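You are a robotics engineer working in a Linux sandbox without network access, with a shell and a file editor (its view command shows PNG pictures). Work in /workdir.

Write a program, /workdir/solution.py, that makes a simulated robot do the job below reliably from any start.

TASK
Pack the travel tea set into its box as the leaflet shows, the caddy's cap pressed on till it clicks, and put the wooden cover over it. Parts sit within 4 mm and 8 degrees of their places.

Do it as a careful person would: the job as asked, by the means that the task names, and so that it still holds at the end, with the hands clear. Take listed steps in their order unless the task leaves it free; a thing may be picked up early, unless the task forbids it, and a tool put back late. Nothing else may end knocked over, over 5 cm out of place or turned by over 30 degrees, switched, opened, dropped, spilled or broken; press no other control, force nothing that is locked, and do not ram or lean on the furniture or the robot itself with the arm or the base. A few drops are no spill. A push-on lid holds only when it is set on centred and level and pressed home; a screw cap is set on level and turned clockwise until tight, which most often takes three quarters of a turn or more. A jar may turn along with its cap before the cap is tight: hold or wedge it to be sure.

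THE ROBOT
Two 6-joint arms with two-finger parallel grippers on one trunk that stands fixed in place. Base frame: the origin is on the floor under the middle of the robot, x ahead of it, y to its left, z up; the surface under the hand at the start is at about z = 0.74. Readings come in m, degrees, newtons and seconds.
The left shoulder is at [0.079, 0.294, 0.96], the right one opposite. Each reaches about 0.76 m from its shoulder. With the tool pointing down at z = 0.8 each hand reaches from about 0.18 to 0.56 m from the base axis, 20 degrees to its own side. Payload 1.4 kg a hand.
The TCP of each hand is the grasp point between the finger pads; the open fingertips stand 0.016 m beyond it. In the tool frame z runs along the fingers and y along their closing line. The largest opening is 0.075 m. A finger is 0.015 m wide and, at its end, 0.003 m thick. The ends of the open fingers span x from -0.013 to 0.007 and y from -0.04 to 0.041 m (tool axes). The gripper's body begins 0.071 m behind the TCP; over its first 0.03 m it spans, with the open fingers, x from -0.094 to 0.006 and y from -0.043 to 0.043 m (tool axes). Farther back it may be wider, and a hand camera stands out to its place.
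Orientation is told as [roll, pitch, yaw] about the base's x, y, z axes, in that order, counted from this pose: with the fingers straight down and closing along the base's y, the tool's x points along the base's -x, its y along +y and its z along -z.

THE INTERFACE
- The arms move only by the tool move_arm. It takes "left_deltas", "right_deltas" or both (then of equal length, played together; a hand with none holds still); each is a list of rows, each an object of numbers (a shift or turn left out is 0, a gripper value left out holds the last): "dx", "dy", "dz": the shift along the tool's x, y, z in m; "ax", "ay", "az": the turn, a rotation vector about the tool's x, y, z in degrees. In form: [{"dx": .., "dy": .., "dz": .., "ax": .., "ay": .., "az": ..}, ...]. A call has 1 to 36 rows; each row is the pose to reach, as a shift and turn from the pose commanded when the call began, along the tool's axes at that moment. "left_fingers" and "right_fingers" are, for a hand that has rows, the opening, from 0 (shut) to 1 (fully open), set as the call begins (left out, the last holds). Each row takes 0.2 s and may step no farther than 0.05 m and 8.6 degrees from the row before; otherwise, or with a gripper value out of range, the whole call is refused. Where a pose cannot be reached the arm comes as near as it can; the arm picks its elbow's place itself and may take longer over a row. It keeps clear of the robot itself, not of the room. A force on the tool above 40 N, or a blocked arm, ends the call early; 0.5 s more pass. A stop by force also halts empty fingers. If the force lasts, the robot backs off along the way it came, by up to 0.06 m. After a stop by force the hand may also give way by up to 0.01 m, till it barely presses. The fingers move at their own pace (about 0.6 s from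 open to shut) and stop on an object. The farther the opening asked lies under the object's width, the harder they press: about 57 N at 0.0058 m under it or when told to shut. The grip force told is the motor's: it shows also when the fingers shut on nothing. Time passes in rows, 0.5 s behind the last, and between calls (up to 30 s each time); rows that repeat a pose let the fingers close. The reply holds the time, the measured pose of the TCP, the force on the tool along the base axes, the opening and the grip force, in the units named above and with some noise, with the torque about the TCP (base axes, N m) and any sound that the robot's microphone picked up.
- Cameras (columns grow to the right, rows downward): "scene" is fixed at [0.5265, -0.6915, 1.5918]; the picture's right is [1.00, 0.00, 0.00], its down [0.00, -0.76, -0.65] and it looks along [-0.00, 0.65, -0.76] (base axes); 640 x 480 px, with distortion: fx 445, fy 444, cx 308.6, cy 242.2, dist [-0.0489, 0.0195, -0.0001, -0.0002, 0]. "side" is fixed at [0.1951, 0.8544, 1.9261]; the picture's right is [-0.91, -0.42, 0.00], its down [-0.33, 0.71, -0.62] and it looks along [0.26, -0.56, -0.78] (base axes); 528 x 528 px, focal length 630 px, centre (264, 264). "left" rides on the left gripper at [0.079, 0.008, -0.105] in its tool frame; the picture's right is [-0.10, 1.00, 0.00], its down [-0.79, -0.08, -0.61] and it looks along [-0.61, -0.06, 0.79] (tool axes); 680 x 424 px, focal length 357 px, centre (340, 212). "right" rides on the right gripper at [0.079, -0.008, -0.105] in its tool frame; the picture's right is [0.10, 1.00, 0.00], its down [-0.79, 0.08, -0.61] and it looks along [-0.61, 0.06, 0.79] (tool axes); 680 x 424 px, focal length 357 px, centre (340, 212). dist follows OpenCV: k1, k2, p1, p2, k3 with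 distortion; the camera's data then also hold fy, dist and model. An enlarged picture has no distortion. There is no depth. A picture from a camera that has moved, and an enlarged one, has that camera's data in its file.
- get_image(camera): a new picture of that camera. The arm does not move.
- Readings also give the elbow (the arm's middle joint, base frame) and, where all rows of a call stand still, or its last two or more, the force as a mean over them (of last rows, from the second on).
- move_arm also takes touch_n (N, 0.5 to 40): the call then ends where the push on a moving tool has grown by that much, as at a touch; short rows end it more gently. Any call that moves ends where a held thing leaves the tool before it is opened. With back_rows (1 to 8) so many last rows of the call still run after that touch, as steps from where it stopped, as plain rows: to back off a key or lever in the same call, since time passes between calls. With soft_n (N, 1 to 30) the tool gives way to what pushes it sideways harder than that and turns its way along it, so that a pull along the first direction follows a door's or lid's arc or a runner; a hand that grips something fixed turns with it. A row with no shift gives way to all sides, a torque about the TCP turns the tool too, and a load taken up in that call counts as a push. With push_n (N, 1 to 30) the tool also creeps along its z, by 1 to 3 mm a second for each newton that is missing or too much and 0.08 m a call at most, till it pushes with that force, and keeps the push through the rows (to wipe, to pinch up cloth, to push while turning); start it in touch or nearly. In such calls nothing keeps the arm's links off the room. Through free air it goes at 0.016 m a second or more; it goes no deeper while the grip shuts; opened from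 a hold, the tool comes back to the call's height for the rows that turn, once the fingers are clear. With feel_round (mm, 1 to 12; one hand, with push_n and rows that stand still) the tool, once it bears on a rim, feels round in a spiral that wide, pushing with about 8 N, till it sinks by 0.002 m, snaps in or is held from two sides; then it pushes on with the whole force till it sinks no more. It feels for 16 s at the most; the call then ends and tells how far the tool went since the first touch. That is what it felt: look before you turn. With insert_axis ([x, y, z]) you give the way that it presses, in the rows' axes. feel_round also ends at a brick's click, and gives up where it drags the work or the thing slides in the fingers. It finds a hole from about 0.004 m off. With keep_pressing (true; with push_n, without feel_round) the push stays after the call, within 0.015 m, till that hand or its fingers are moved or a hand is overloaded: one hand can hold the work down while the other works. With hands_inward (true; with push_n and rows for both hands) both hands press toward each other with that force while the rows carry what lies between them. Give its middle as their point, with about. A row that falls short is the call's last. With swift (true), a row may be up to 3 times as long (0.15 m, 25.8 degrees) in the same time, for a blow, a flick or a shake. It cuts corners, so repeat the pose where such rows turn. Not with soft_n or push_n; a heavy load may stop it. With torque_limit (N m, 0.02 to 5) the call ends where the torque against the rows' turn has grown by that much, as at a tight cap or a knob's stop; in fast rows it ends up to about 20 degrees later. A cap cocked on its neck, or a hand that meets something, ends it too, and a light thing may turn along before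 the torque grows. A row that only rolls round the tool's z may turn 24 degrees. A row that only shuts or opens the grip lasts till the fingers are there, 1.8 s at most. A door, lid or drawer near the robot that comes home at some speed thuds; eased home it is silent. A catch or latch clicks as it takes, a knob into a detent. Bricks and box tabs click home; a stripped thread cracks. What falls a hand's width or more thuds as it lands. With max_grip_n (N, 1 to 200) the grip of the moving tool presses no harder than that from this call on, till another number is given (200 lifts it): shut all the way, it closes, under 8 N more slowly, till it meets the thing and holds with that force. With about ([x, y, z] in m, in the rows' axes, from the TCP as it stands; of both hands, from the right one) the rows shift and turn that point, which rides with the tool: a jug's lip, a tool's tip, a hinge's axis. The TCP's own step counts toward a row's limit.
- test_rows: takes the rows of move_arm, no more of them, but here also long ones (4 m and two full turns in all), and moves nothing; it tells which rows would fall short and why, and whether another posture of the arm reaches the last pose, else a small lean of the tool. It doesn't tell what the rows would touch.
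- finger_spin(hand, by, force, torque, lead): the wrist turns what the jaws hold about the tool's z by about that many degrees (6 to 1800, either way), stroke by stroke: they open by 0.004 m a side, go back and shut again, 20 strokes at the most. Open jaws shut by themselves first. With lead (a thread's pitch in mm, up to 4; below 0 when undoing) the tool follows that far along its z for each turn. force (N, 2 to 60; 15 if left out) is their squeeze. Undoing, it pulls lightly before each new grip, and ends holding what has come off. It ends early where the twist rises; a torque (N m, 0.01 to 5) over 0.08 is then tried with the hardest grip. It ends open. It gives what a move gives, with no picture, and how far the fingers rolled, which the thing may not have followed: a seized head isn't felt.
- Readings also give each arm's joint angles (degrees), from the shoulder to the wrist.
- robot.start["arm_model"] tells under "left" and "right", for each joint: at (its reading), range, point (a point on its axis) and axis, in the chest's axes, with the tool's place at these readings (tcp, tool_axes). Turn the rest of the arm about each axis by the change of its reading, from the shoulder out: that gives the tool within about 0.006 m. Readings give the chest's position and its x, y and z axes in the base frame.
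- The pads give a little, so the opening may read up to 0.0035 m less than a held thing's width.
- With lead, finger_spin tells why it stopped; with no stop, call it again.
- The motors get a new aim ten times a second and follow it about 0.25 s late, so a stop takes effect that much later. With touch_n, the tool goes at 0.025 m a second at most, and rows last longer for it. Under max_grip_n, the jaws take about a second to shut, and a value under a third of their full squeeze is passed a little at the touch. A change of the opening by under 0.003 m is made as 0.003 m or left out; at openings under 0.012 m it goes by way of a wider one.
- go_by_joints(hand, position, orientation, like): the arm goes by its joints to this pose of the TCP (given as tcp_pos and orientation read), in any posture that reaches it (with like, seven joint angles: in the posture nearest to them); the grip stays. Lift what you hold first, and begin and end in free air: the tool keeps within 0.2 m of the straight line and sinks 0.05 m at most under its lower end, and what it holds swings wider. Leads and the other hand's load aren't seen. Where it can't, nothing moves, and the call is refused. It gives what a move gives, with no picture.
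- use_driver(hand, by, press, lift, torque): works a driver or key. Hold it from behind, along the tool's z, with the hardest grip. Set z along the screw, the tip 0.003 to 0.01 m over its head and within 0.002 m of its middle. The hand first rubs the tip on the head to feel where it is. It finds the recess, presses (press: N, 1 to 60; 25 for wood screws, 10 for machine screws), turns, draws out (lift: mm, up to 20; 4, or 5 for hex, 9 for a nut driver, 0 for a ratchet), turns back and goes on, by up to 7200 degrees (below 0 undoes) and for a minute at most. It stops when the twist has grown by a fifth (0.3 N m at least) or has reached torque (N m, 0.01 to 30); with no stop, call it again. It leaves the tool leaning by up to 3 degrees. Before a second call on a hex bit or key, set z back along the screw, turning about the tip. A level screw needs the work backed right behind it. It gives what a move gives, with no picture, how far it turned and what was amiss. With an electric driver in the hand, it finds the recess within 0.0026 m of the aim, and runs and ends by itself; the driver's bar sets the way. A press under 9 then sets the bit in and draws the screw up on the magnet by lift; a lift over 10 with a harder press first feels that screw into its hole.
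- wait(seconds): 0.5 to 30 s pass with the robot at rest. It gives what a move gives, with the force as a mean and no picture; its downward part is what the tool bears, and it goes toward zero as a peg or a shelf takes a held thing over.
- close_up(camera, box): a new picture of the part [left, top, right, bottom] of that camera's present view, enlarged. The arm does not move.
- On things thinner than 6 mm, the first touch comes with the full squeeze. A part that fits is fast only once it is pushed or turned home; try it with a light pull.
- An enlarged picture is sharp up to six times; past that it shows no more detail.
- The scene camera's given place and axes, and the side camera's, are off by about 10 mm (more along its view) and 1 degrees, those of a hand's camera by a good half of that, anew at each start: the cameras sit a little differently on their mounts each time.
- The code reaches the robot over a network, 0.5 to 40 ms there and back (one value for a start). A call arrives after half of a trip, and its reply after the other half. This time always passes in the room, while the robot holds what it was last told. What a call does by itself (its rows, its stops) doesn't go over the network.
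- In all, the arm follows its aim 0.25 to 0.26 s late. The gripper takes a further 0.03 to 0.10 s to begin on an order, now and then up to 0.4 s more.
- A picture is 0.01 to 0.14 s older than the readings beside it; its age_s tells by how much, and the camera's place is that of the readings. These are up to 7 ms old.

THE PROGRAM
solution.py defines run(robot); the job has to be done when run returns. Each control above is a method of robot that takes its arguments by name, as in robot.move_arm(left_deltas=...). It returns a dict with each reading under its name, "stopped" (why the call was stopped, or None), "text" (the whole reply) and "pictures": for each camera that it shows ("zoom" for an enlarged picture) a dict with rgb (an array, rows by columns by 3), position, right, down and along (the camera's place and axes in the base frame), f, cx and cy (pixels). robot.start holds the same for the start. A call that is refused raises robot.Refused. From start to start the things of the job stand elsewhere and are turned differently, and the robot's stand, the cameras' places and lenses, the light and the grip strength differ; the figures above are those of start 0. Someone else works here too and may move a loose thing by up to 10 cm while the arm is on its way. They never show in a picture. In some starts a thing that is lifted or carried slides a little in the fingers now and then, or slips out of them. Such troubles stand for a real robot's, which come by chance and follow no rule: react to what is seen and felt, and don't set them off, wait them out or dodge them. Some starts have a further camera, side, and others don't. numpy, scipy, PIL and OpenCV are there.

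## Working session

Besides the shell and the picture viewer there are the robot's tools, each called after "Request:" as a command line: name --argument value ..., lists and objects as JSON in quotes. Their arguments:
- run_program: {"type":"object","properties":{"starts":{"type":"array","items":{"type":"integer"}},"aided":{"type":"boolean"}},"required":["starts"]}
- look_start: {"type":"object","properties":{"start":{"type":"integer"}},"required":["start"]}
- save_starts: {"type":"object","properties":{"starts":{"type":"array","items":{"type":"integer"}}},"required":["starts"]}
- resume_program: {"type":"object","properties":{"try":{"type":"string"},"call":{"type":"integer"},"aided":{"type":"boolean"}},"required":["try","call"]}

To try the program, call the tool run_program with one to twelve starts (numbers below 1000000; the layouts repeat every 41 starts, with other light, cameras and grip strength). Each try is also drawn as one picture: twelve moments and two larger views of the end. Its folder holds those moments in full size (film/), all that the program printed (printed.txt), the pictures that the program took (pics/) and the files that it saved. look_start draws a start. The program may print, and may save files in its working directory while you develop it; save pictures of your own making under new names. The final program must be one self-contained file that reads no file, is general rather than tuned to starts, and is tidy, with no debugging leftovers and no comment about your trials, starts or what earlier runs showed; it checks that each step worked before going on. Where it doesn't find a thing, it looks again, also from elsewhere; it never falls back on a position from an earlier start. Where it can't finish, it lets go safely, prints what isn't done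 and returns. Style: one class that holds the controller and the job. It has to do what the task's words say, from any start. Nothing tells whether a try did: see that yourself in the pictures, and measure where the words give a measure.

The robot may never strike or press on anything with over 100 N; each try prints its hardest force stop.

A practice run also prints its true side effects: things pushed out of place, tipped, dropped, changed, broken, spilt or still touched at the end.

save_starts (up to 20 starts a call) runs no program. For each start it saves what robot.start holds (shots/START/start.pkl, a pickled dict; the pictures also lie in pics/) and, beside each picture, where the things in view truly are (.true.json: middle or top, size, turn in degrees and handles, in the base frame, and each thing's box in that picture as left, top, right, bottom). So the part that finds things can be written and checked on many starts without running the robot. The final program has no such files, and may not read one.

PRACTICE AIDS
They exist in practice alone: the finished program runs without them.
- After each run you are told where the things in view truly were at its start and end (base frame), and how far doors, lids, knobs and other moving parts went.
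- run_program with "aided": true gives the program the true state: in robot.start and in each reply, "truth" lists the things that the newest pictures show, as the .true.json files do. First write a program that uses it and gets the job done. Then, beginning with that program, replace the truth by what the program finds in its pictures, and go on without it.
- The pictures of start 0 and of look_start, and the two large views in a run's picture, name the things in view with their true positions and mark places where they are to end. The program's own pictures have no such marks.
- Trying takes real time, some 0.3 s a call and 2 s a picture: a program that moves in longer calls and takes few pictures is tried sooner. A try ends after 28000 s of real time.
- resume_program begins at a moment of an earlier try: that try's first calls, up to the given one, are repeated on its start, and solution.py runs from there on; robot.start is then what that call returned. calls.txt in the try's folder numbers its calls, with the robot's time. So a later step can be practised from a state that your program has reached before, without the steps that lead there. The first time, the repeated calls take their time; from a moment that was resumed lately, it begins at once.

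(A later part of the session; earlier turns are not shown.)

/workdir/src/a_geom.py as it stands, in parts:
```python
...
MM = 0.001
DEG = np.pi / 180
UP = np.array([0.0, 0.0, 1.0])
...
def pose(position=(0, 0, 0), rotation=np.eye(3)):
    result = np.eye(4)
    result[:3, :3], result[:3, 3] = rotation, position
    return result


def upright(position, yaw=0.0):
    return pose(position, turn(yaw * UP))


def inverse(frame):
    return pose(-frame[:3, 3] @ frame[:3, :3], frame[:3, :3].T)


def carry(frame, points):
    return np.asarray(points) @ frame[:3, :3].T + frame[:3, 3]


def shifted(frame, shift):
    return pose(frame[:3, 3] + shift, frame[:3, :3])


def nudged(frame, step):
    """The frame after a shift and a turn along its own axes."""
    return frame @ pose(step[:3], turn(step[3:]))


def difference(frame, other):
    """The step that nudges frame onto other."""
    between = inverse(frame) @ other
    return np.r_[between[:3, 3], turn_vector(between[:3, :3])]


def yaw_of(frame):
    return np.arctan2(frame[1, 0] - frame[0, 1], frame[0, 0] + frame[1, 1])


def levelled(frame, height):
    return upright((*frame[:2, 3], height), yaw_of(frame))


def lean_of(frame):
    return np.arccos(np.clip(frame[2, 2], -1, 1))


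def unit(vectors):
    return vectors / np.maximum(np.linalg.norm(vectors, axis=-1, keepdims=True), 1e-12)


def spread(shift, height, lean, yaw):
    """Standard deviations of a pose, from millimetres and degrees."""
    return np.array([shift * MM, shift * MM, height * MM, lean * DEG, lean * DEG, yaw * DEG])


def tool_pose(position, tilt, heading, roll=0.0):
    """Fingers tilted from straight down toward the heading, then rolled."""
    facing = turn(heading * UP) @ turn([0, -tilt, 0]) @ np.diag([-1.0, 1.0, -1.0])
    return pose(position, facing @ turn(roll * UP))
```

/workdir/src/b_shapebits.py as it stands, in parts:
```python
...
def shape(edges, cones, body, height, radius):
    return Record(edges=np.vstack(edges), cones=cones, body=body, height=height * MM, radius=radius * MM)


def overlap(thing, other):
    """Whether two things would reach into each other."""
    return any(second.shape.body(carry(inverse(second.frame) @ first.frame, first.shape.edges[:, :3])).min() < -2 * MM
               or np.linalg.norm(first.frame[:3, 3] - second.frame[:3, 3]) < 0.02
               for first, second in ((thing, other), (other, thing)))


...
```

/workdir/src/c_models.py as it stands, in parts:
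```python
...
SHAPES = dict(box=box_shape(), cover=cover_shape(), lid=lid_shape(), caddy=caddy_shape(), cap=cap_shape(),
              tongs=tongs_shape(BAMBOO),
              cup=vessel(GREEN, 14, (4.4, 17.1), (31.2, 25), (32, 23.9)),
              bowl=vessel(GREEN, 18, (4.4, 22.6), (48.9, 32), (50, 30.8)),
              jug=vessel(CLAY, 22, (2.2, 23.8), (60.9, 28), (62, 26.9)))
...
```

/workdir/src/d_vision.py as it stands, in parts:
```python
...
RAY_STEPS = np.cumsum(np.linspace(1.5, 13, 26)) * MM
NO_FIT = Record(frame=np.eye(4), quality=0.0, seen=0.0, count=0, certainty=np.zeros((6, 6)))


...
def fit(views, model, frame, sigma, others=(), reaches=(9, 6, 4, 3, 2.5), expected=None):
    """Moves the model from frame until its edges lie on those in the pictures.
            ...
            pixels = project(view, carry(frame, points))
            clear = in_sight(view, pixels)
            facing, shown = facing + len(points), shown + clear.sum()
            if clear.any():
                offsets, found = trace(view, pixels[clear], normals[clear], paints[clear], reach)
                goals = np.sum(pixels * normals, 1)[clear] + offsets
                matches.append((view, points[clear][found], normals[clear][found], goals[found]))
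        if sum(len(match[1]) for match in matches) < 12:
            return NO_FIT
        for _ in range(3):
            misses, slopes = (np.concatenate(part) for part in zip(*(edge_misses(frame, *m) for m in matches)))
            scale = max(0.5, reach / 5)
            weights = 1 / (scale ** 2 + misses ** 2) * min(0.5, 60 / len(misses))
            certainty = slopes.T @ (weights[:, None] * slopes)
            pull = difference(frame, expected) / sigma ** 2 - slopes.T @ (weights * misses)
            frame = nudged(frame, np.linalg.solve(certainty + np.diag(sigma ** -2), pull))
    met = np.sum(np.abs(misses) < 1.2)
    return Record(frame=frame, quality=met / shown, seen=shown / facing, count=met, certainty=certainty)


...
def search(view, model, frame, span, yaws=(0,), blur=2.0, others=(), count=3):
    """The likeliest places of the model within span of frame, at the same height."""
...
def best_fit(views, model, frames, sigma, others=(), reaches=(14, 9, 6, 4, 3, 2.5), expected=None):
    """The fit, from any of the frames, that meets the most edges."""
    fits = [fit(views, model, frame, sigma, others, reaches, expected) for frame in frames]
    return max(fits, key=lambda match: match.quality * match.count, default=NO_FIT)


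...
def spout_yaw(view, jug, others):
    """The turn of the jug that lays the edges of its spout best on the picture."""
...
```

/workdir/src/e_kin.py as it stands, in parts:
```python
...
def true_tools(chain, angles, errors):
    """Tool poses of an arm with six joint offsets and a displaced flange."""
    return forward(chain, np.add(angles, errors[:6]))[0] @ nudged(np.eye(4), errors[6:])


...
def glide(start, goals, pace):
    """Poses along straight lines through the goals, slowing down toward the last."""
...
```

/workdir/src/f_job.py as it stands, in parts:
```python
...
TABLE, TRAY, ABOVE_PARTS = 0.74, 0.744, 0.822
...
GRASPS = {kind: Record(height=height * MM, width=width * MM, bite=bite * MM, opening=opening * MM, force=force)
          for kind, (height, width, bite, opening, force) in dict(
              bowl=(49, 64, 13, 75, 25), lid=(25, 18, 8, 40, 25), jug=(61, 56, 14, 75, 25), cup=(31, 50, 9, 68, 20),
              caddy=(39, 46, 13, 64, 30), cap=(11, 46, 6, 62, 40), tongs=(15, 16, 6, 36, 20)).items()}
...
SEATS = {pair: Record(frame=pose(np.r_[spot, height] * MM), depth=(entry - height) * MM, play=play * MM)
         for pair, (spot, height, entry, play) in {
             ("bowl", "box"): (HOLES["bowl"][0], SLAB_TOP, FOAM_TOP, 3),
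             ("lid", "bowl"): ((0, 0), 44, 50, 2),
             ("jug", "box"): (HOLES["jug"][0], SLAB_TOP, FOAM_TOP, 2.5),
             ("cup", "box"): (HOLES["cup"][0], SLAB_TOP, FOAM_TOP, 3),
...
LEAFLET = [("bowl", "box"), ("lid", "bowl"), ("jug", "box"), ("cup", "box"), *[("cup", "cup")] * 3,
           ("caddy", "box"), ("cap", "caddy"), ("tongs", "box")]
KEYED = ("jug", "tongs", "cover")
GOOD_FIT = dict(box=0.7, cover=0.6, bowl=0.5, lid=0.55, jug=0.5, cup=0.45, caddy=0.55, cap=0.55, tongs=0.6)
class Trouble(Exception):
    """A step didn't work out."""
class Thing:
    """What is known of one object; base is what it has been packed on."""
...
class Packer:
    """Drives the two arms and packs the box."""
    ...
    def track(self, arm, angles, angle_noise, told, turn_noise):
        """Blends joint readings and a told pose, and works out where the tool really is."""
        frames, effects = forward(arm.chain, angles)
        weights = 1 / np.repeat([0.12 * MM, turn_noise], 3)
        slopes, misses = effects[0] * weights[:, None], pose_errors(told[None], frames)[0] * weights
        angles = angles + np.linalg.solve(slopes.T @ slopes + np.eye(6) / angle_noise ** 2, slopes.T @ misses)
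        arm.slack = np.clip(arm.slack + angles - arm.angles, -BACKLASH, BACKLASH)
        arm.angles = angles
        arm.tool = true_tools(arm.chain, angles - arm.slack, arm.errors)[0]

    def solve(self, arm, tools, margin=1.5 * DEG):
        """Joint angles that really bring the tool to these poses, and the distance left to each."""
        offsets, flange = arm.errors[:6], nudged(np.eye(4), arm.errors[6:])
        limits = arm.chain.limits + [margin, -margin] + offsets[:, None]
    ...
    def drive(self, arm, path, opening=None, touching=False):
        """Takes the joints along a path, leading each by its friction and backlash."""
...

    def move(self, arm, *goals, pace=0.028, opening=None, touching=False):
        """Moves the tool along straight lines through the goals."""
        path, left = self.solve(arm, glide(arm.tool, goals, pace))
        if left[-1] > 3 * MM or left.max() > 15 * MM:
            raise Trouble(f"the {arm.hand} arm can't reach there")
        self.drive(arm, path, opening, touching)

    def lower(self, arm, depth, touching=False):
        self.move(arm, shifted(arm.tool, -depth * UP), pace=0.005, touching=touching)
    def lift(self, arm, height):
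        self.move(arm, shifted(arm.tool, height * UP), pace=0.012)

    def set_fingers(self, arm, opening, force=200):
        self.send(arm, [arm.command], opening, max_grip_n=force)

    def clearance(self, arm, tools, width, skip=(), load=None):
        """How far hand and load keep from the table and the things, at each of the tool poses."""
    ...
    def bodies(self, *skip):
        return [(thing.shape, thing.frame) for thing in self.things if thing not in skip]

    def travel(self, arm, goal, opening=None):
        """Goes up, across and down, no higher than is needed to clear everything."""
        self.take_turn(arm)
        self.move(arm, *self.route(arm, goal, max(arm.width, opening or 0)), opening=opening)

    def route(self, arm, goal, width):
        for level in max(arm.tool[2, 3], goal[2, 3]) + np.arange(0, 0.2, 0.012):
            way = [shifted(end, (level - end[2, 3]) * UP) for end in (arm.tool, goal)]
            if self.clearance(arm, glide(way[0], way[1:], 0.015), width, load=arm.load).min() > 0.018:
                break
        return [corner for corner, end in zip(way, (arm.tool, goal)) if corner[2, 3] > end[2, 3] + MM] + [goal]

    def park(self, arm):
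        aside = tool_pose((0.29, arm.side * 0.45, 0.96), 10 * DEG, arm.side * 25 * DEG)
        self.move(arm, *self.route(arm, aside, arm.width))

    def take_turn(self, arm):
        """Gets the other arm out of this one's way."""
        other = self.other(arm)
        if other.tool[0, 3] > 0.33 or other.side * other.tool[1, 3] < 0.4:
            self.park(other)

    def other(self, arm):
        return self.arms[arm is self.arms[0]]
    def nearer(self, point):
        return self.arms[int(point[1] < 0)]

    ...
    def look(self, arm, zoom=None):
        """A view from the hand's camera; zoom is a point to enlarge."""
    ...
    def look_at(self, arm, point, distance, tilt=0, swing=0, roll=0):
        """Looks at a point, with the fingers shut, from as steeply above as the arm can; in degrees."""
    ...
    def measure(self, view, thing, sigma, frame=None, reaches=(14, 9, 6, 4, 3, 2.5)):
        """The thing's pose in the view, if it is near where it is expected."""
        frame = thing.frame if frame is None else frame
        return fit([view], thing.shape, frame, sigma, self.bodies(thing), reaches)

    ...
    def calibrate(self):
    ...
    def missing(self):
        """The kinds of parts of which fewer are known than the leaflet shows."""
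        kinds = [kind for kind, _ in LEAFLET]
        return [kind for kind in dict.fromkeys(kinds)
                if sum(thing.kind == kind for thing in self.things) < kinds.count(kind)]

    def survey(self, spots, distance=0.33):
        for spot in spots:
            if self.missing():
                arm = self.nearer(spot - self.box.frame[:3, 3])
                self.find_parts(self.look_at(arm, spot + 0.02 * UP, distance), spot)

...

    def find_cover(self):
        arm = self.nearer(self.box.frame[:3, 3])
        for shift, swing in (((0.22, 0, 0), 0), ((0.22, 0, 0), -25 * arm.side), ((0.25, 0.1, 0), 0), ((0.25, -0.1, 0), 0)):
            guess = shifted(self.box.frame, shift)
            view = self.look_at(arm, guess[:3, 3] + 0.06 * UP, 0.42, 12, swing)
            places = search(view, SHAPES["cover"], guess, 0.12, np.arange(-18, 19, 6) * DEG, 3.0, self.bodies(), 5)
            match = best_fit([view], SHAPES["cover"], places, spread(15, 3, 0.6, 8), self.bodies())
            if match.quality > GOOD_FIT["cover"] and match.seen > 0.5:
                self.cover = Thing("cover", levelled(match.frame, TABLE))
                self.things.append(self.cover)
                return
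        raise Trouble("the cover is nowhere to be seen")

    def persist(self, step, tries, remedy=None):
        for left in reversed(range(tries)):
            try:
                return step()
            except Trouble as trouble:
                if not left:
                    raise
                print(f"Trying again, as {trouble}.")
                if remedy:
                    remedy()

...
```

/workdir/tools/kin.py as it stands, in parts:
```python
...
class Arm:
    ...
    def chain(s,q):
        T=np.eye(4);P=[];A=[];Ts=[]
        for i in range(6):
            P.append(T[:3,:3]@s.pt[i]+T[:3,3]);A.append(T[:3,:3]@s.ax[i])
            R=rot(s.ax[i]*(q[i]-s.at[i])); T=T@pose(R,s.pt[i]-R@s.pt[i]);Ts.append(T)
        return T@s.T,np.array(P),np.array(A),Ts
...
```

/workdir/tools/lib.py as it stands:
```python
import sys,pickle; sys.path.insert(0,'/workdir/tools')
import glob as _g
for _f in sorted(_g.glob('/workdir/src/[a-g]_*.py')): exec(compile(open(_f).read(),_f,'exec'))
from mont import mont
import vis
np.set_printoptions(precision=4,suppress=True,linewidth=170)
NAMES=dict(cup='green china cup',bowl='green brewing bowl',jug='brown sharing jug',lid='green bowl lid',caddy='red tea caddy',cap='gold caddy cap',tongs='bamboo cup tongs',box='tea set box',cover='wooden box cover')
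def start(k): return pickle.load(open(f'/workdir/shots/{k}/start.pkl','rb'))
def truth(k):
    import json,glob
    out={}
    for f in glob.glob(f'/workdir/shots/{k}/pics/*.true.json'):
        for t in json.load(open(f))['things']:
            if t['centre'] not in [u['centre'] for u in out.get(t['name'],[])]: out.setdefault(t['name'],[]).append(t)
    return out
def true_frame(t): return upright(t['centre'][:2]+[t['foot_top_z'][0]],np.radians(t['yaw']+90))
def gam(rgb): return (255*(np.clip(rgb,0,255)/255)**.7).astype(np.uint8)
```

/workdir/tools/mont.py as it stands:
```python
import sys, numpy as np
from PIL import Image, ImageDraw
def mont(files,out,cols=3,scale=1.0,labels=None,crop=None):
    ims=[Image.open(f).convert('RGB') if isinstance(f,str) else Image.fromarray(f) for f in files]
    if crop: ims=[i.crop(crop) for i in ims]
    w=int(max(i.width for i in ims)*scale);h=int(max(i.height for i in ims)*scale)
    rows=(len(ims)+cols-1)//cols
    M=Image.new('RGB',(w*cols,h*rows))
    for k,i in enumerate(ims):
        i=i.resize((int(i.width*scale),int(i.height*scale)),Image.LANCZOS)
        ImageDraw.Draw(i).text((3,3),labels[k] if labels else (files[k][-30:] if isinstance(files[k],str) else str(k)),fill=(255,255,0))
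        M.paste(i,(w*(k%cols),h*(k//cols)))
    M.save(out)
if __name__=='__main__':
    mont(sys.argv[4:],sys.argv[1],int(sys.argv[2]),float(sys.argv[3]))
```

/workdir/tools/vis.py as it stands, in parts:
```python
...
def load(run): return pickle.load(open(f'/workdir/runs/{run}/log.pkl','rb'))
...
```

View /workdir/view/m.png

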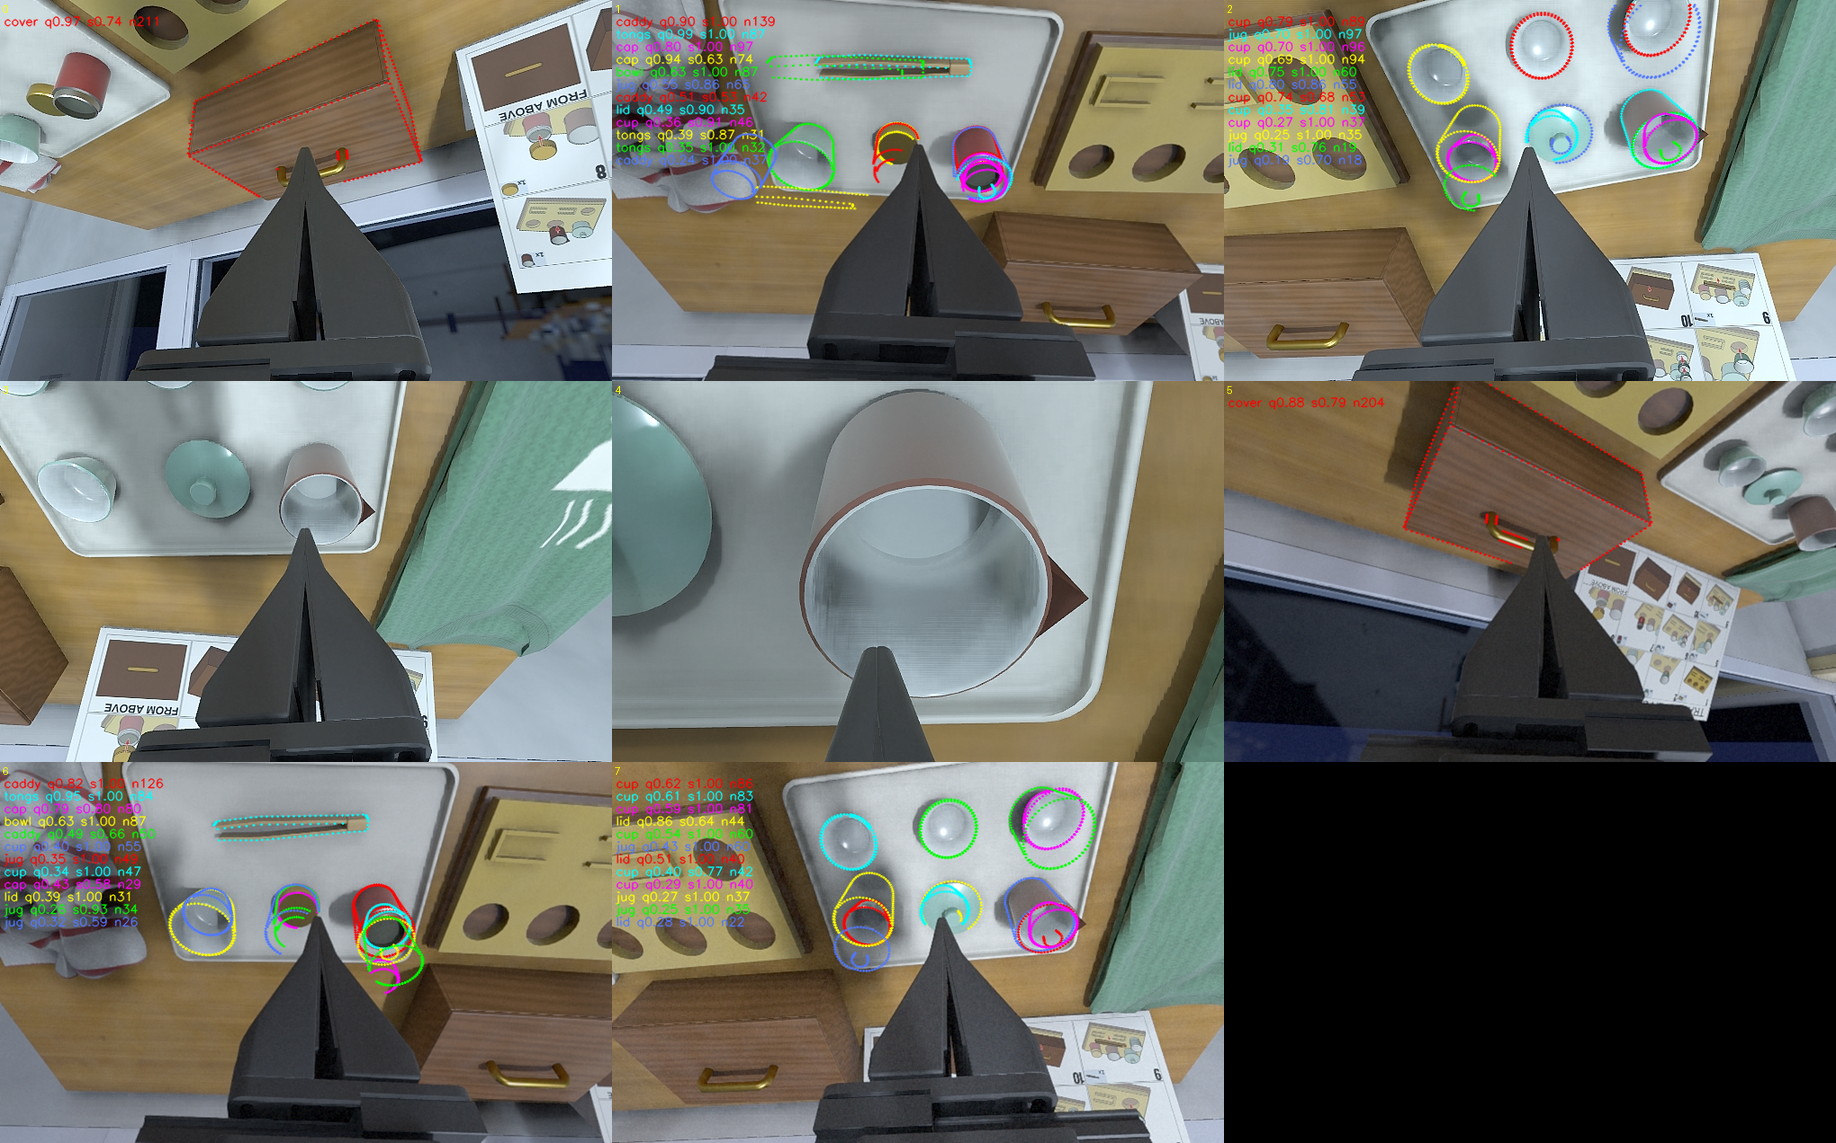

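```bash
cd /workdir; python - <<'E'
p='src/d_vision.py'; s=open(p).read()
s=s.replace('''NO_FIT = Record(frame=np.eye(4), quality=0.0, seen=0.0, count=0, certainty=np.zeros((6, 6)))
''','')
s=s.replace("            return NO_FIT\n","            return Record(frame=frame, quality=0.0, seen=shown / max(facing, 1), count=0)\n")
s=s.replace("count=met, certainty=certainty)","count=met)")
s=s.replace("default=NO_FIT)","default=Record(frame=np.eye(4), quality=0.0, seen=0.0))")
open(p,'w').write(s)

p='src/f_job.py'; s=open(p).read()
a=s.index('    def travel(self'); b=s.index('    def take_turn(')
s=s[:a]+'''    def travel(self, arm, goal, opening=None):
        self.take_turn(arm)
        self.drive(arm, self.route(arm, goal, max(arm.width, opening or 0)), opening)

    def route(self, arm, goal, width):
        """A path that goes up, across and down, no higher than is needed to clear everything."""
        if self.solve(arm, [goal])[1][0] > 3 * MM:
            raise Trouble(f"the {arm.hand} arm can't reach there")
        ends = [arm.tool, goal]
        room = min(0.018, *self.clearance(arm, ends, width, load=arm.load) - 2 * MM)
        for level in min(end[2, 3] for end in ends) + np.arange(0, 0.25, 0.012):
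            corners = [shifted(end, max(0, level - end[2, 3]) * UP) for end in ends]
            across = true_tools(arm.chain, self.solve(arm, glide(corners[0], corners[1:], 0.015))[0], arm.errors)
            if self.clearance(arm, across, width, load=arm.load).min() > max(room, 0.018 if level < 0.95 else 0):
                way = [corner for corner, end in zip(corners, ends) if corner[2, 3] > end[2, 3] + MM]
                return self.solve(arm, glide(arm.tool, [*way, goal], 0.028))[0]
        raise Trouble(f"the {arm.hand} arm finds no free way")

    def park(self, arm):
        aside = tool_pose((0.29, arm.side * 0.45, 0.96), 10 * DEG, arm.side * 25 * DEG)
        self.drive(arm, self.route(arm, aside, arm.width))

'''+s[b:]
s=s.replace('''        arm.tool = true_tools(arm.chain, angles - arm.slack, arm.errors)[0]

    def solve''','''        arm.tool = true_tools(arm.chain, angles - arm.slack, arm.errors)[0]
        if arm.load:
            arm.load.frame = arm.tool @ arm.grip

    def solve''')
s=s.replace('''    def move(self, arm, *goals, pace=0.028, opening=None, touching=False):''','''    def move(self, arm, *goals, pace=0.012, touching=False):''')
s=s.replace('''        self.drive(arm, path, opening, touching)

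    def lower''','''        self.drive(arm, path, touching=touching)

    def lower''')
s=s.replace("self.move(arm, shifted(arm.tool, height * UP), pace=0.012)","self.move(arm, shifted(arm.tool, height * UP))")
a=s.index('    def survey(self'); b=s.index('    def find_cover(')
s=s[:a]+'''    def survey(self, spots, distance=0.36):
        """Looks round each spot in turn until all parts are known."""
        for spot in spots:
            if self.missing():
                arm = self.nearer(spot - self.box.frame[:3, 3])
                self.find_parts(arm, self.look_at(arm, spot + (0.015, 0, 0.02), distance), spot)

    def find_parts(self, arm, view, spot):
        finds = []
        for kind in self.missing():
            yaws = np.arange(-24, 25, 6) * DEG if kind == "tongs" else (0,)
            for place in search(view, SHAPES[kind], upright(spot), 0.16, yaws, 2.5, self.bodies(), 8 if kind == "cup" else 3):
                match = fit([view], SHAPES[kind], place, spread(8, 2, 0.5, 8), self.bodies())
                if match.quality > 0.6 * GOOD_FIT[kind] and match.seen > 0.4:
                    finds.append((match.quality * match.count, Thing(kind, levelled(match.frame, spot[2]))))
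        for _, thing in sorted(finds, key=lambda find: -find[0]):
            if thing.kind in self.missing() and not any(overlap(thing, other) for other in self.things):
                close = self.look(arm, zoom=carry(thing.frame, thing.shape.height / 2 * UP))
                match = self.measure(close, thing, spread(4, 2, 0.5, 4))
                if match.quality > GOOD_FIT[thing.kind] and match.seen > 0.4:
                    thing.frame = levelled(match.frame, spot[2])
                    self.things.append(thing)

'''+s[b:]
a=s.index('    def persist(self')
s=s[:a]+'''    def refresh(self, view):
        """Follows the loose things in view, and forgets those that are gone."""
        for thing in [thing for thing in self.things if thing.kind in GRASPS and not thing.base]:
            match = self.measure(view, thing, spread(4, 2, 1, 4))
            if match.seen > 0.7 and match.quality < 0.45 * GOOD_FIT[thing.kind]:
                self.lose(thing)

    def lose(self, thing):
        self.things.remove(thing)
        self.spots.insert(0, np.r_[thing.frame[:2, 3], TRAY])
        raise Trouble(f"the {thing.kind} isn't where it was")

    def read_spout(self, arm, jug):
        """Turns the jug's frame to where its spout points."""
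        middle = carry(jug.frame, 0.05 * UP)
        for swing in (0, 30, -30):
            self.look_at(arm, middle, 0.26, 0, swing)
            view = self.look(arm, zoom=middle)
            match = self.measure(view, jug, spread(4, 2, 1, 0.01), reaches=(30, 20, 14, 9, 6, 4, 3, 2.5))
            if match.quality < GOOD_FIT["jug"]:
                self.lose(jug)
            yaw, score = spout_yaw(view, match.frame, self.bodies(jug))
            if score > 7:
                jug.frame = jug.frame @ upright((0, 0, 0), yaw)
                return
        raise Trouble("the jug's spout can't be made out")

    # ---- planning

    def merits(self, arm, tools, width, skip):
        """Rates tool poses by room, reach and comfort; those below zero won't do."""
        tools = np.array(tools)
        outward = unit((tools[:, :3, 3] - arm.chain.points[0]) * [1, 1, 0])
        angles, left = self.solve(arm, tools, 5 * DEG)
        stretch = self.solve(arm, [shifted(tool, 0.07 * UP + 0.015 * way) for tool, way in zip(tools, outward)], 5 * DEG)[1]
        room = np.minimum(*(self.clearance(arm, tools + height * pose(UP, 0), width, skip) for height in (0, 0.02)))
        merit = 50 + np.minimum(room, 0.014) / MM - stretch / MM - 0.03 * np.abs(angles[:, 5]) / DEG
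        return np.where((left < MM) & (room > 2 * MM), merit, -100)

    def plan(self, thing, base):
        """The arm, and the tool's pose in the thing's frame, that suit both ends of the move."""
        grasp, seat = GRASPS[thing.kind], base.frame @ SEATS[thing.kind, base.kind].frame
        turns = dict(jug=[*range(-135, -40, 10), *range(45, 140, 10)], tongs=[-90, 90]).get(thing.kind, range(-180, 180, 12))
        tilts = np.arange(14, 63, 4)
        pad = np.array([0.35 * MM, 0, 14.4 * MM]) - grasp.bite * np.array([0.36, 0, 0.93])
        holds = [tool_pose(grasp.height * UP, tilt * DEG, turn_ * DEG) @ pose(-pad) for tilt in tilts for turn_ in turns]
        options = []
        for arm in self.arms:
            if max(np.linalg.norm(end[:2, 3] - arm.chain.points[0, :2]) for end in (thing.frame, seat)) < 0.72:
                taking = self.merits(arm, thing.frame @ holds, grasp.opening, [thing]).reshape(len(tilts), -1)
                setting = self.merits(arm, seat @ holds, grasp.width + RELEASE, [thing, base]).reshape(len(tilts), -1)
                if thing.kind not in KEYED:
                    setting = setting.max(1, keepdims=True)
                merit = np.where(np.minimum(taking, setting) > 0, taking + setting - 0.15 * tilts[:, None], 0)
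                options.append((merit.max(), arm, holds[merit.argmax()]))
        merit, arm, hold = max(options, key=lambda option: option[0], default=(0, None, None))
        if merit <= 0:
            raise Trouble(f"no hand can take the {thing.kind} to its place")
        return arm, hold

    def seat_yaw(self, arm, base):
        """How the load is to be turned on its base: as the leaflet shows, or as suits the arm."""
        thing = arm.load
        seat = base.frame @ SEATS[thing.kind, base.kind].frame
        yaws = np.array([0] if thing.kind in KEYED else range(-180, 180, 6)) * DEG
        tools = [seat @ upright((0, 0, 0), yaw) @ inverse(arm.grip) for yaw in yaws]
        merits = self.merits(arm, tools, arm.width + RELEASE, [base])
        if merits.max() < 0:
            raise Trouble(f"the {thing.kind} can't be set down as it is held")
        return yaws[merits.argmax()]

    # ---- picking and placing

    def pick(self, arm, thing, hold):
        grasp = GRASPS[thing.kind]
        clear = thing.shape.height - grasp.height + grasp.bite + 0.01
        high = max(clear + 0.015, ABOVE_PARTS + grasp.bite - thing.frame[2, 3] - grasp.height)
        self.travel(arm, shifted(thing.frame @ hold, high * UP), grasp.opening)
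        view = self.look(arm)
        self.refresh(view)
        self.follow(view, thing)
        self.move(arm, shifted(thing.frame @ hold, clear * UP))
        for _ in range(3):
            self.follow(self.look(arm), thing)
            goal = thing.frame @ hold
            self.move(arm, shifted(goal, clear * UP), goal, pace=0.007)
            if np.linalg.norm(arm.tool[:3, 3] - goal[:3, 3]) < 3 * MM:
                break
            self.lift(arm, clear)
        else:
            raise Trouble(f"the fingers don't get round the {thing.kind}")
        self.set_fingers(arm, 0, grasp.force)
        if not -7 * MM < arm.width - grasp.width < 4 * MM:
            self.set_fingers(arm, grasp.opening)
            raise Trouble(f"the {thing.kind} isn't gripped")
        arm.load, arm.grip, thing.base = thing, inverse(arm.tool) @ thing.frame, None
        arm.grip = shifted(arm.grip, [0, -carry(arm.grip, grasp.height * UP)[1], 0])
        self.lift(arm, 0.02)
        self.see_load(arm, self.look(arm))

    def follow(self, view, thing):
        match = self.measure(view, thing, spread(4, 2.5, 1.5, 4 if thing.kind == "tongs" else 0.01))
        if match.quality < GOOD_FIT[thing.kind]:
            self.lose(thing)
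        thing.frame = match.frame if lean_of(match.frame) > 4 * DEG else levelled(match.frame, match.frame[2, 3])

    def see_load(self, arm, view):
        """Measures how the load sits in the fingers, where it may have slid."""
        thing = arm.load
        if arm.width < GRASPS[thing.kind].width - 9 * MM:
            arm.load = None
            self.lose(thing)
        sigma, others = spread(3, 3, 3, 3 if thing.kind == "tongs" else 0.01), self.bodies(thing)
        match = self.measure(view, thing, sigma)
        if match.quality < GOOD_FIT[thing.kind] + 0.1:
            slid = [shifted(nudged(arm.tool, np.array([0, 0, 0, 0, angle * DEG, 0])) @ arm.grip, -drop * MM * UP)
                    for angle in (-12, 0, 12) for drop in (0, 5, 10)]
            match = best_fit([view], thing.shape, slid, sigma, others)
        if match.quality < GOOD_FIT[thing.kind]:
            raise Trouble(f"the {thing.kind} can't be made out in the fingers")
        thing.frame, arm.grip = match.frame, inverse(arm.tool) @ match.frame

    def see_base(self, view, base):
        """Where the base is in this view, and the correction that the box shows for the view."""
        match = self.measure(view, self.box, spread(3, 2, 0.5, 0.7))
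        if match.quality < GOOD_FIT["box"]:
            self.box_moved = True
            raise Trouble("the box isn't where it was")
        correction = match.frame @ inverse(self.box.frame)
        if base is not self.box:
            match = self.measure(view, base, spread(1, 0.7, 0.7, 0.01), correction @ base.frame, (6, 4, 3, 2.5))
        return match.frame if match.quality > GOOD_FIT[base.kind] else correction @ base.frame, correction

    def place(self, arm, base):
        thing = arm.load
        seat = SEATS[thing.kind, base.kind]
        spot = seat.frame @ upright((0, 0, 0), self.seat_yaw(arm, base))
        self.travel(arm, shifted(base.frame @ spot, (seat.depth + 0.022) * UP) @ inverse(arm.grip))
        for _ in range(12):
            view = self.look(arm)
            self.see_load(arm, view)
            target = self.see_base(view, base)[0] @ spot
            miss = difference(target, thing.frame)
            gap = miss[2] - seat.depth
            straight = np.linalg.norm(miss[3:5]) < 2 * DEG and (thing.kind not in KEYED or abs(miss[5]) < 0.6 * DEG)
            if straight and np.linalg.norm(miss[:2]) < 0.55 * seat.play and gap < 5 * MM:
                if self.insert(arm, seat, gap):
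                    return
                continue
            hover = shifted(target, (seat.depth + 2.5 * MM) * UP)
            goal = shifted(arm.tool, hover[:3, 3] - thing.frame[:3, 3]) if straight else hover @ inverse(arm.grip)
            raised = [shifted(arm.tool, (0.012 - gap) * UP)] * bool(gap < 0.008)
            self.move(arm, *raised, shifted(goal, 0.012 * UP), goal, pace=0.006)
        raise Trouble(f"the {thing.kind} doesn't go into its place")

    def insert(self, arm, seat, gap):
        """Lowers the load onto its seat; backs off if it lands on the edge instead."""
        entry = arm.tool[2, 3] - gap
        self.lower(arm, gap + min(6 * MM, seat.depth + MM), touching=True)
        if entry - arm.tool[2, 3] < 3 * MM:
            self.lift(arm, 0.01)
            return False
        nesting = arm.load.kind == "cup" and seat.depth > 0.02
        rest = arm.tool[2, 3] - (entry - seat.depth) - (6 * MM if nesting else -MM)
        if rest > 1.5 * MM:
            self.lower(arm, rest, touching=True)
        return True

    def release(self, arm):
        self.set_fingers(arm, GRASPS[arm.load.kind].width + RELEASE)
        arm.load = None
        self.lift(arm, 0.04)

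    def inspect(self, arm, thing, base):
        """Checks that a part sits in its place."""
        view = self.look(arm)
        frame, correction = self.see_base(view, base)
        seat = frame @ SEATS[thing.kind, base.kind].frame
        guesses = [upright(seat[:3, 3], yaw_of(thing.frame)), thing.frame]
        sigma = spread(3, 3, 3, 3 if thing.kind == "tongs" else 0.01)
        match = best_fit([view], thing.shape, guesses, sigma, self.bodies(thing))
        if match.quality < GOOD_FIT[thing.kind]:
            self.lose(thing)
        thing.frame = inverse(correction) @ match.frame
        miss = carry(inverse(seat), match.frame[:3, 3])
        if np.linalg.norm(miss[:2]) > 3.3 * MM or abs(miss[2]) > 2.5 * MM or lean_of(thing.frame) > 5 * DEG:
            raise Trouble(f"the {thing.kind} doesn't sit in its place")
        thing.base = base

    # ---- the job

    def pack(self, kind, base):
        self.survey(self.spots)
        loose = [thing for thing in self.things if thing.kind == kind and not thing.base]
        if not loose:
            raise Trouble(f"no {kind} is to be seen")
        thing = min(loose, key=lambda thing: np.linalg.norm(thing.frame[:2, 3] - base.frame[:2, 3]))
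        if kind == "jug":
            self.read_spout(self.nearer(thing.frame[:3, 3] - self.box.frame[:3, 3]), thing)
        arm, hold = self.plan(thing, base)
        self.pick(arm, thing, hold)
        self.place(arm, base)
        self.release(arm)
        self.inspect(arm, thing, base)
        return thing

    def persist(self, step, tries, remedy=None):
        for left in reversed(range(tries)):
            try:
                return step()
            except Trouble as trouble:
                if not left:
                    raise
                print(f"Trying again, as {trouble}.")
                if remedy:
                    remedy()

    def run(self):
        self.calibrate()
        self.find_cover()
        beside = np.r_[self.box.frame[:2, 3], TRAY]
        self.spots = [beside + shift for shift in ((0, -0.3, 0), (0, 0.3, 0))]
        packed = dict(box=self.box)
        for kind, base in LEAFLET:
            packed[kind] = self.pack(kind, packed[base])


def run(robot):
    Packer(robot).run()
'''
s=s.replace('''KEYED = (''','''RELEASE = 12 * MM
KEYED = (''')
open(p,'w').write(s)
E
cat > tools/plantest.py <<'E'
from lib import *
import time
def world(k):
    s=start(k); p=Packer(Record(start=s)); T=truth(k)
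    p.box.frame=true_frame(T[NAMES['box']][0]); p.things=[p.box]
    for kind in NAMES:
        if kind!='box':
            for t in T.get(NAMES[kind],[]):
                p.things.append(Thing(kind,true_frame(t) if kind in KEYED else upright(true_frame(t)[:3,3])))
    p.cover=[t for t in p.things if t.kind=='cover'][0]
    for a in p.arms:
        a.angles=p.solve(a,[tool_pose((0.29,a.side*0.45,0.96),10*DEG,a.side*25*DEG)])[0][0]
    return p
if __name__=='__main__':
  for k in map(int,sys.argv[1:]):
    p=world(k); packed=dict(box=p.box); out=[]; t0=time.time()
    for kind,b in LEAFLET:
        base=packed[b]; th=min([t for t in p.things if t.kind==kind and not t.base],key=lambda t:np.linalg.norm(t.frame[:2,3]-base.frame[:2,3]))
        seat=base.frame@SEATS[kind,b].frame
        try:
            arm,hold=p.plan(th,base); g=GRASPS[kind]; tool=th.frame@hold
            c1=p.clearance(arm,[tool],g.opening,[th])[0]; arm.load,arm.grip,arm.width=th,inverse(hold),g.width; y=p.seat_yaw(arm,base); t2=seat@upright((0,0,0),y)@hold
            c2=p.clearance(arm,[t2],g.width+RELEASE,[base])[0]; arm.load=None
            hd=lambda t:np.degrees(np.arctan2(t[1,2],t[0,2]))
            out.append(f"{kind}:{arm.hand[0]}{np.degrees(np.arccos(-tool[2,2])):.0f}/{hd(tool):.0f}/{hd(t2):.0f}({c1/MM:.0f},{c2/MM:.0f})")
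        except Trouble as e: out.append(f'{kind}:FAIL')
        th.frame=seat; th.base=base; packed[kind]=th
    print(k,(p.box.frame[:2,3]/MM).round(),' '.join(out),f'{time.time()-t0:.0f}s',flush=True)
E
cd tools; python plantest.py 0 1 2 3 7 10
```

```text
0 [509. -11.] bowl:r38/-12/38(30,56) lid:l22/0/-28(21,45) jug:l30/-38/-43(31,18) cup:l14/-12/-28(21,17) cup:l14/-12/-28(35,14) cup:l14/0/-28(23,6) cup:l14/12/-28(35,6) caddy:r18/12/20(27,15) cap:r22/0/20(18,18) tongs:r14/94/92(22,29) 11s
1 [ 470. -106.] bowl:r18/-24/32(32,42) lid:l26/-12/-34(15,45) jug:l38/-40/-43(31,16) cup:l14/-24/-34(23,15) cup:l14/-24/-40(35,14) cup:l14/-12/-40(21,6) cup:l14/0/-40(35,6) caddy:r14/0/14(30,18) cap:r14/-12/14(18,18) tongs:r14/-86/-88(22,24) 10s
2 [511. -63.] bowl:r30/-12/30(30,56) lid:l30/-12/-30(18,44) jug:l38/-45/-45(31,16) cup:l14/-12/-36(35,15) cup:l14/-24/-36(22,14) cup:l14/-12/-36(22,6) cup:l14/0/-36(35,6) caddy:r14/0/18(30,15) cap:r18/-12/18(18,17) tongs:r14/94/90(22,29) 8s
3 [460.  40.] bowl:r38/0/42(31,44) lid:l14/0/-24(23,46) jug:l18/-43/-45(31,21) cup:l14/-12/-24(22,20) cup:l14/-12/-24(35,14) cup:l14/0/-24(23,6) cup:l14/24/-24(35,6) caddy:r14/12/18(27,15) cap:r14/12/30(18,17) tongs:r14/94/90(22,29) 11s
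7 [ 508. -112.] bowl:r26/-24/31(32,56) lid:l34/-12/-35(15,44) jug:l46/-51/-54(28,18) cup:l18/-24/-41(22,15) cup:l18/-24/-41(35,13) cup:l18/-12/-41(22,6) cup:l18/0/-41(35,6) caddy:r14/0/13(30,18) cap:r14/-12/13(18,18) tongs:r14/93/91(22,29) 12s
10 [ 464. -104.] bowl:r18/-24/33(32,55) lid:l26/-12/-39(18,45) jug:l34/-45/-42(31,17) cup:l14/-24/-33(35,15) cup:l14/-24/-45(22,14) cup:l14/-12/-45(22,6) cup:l14/0/-45(35,6) caddy:r14/0/15(30,18) cap:r14/-12/15(18,18) tongs:r14/-86/-87(22,24) 10s
```

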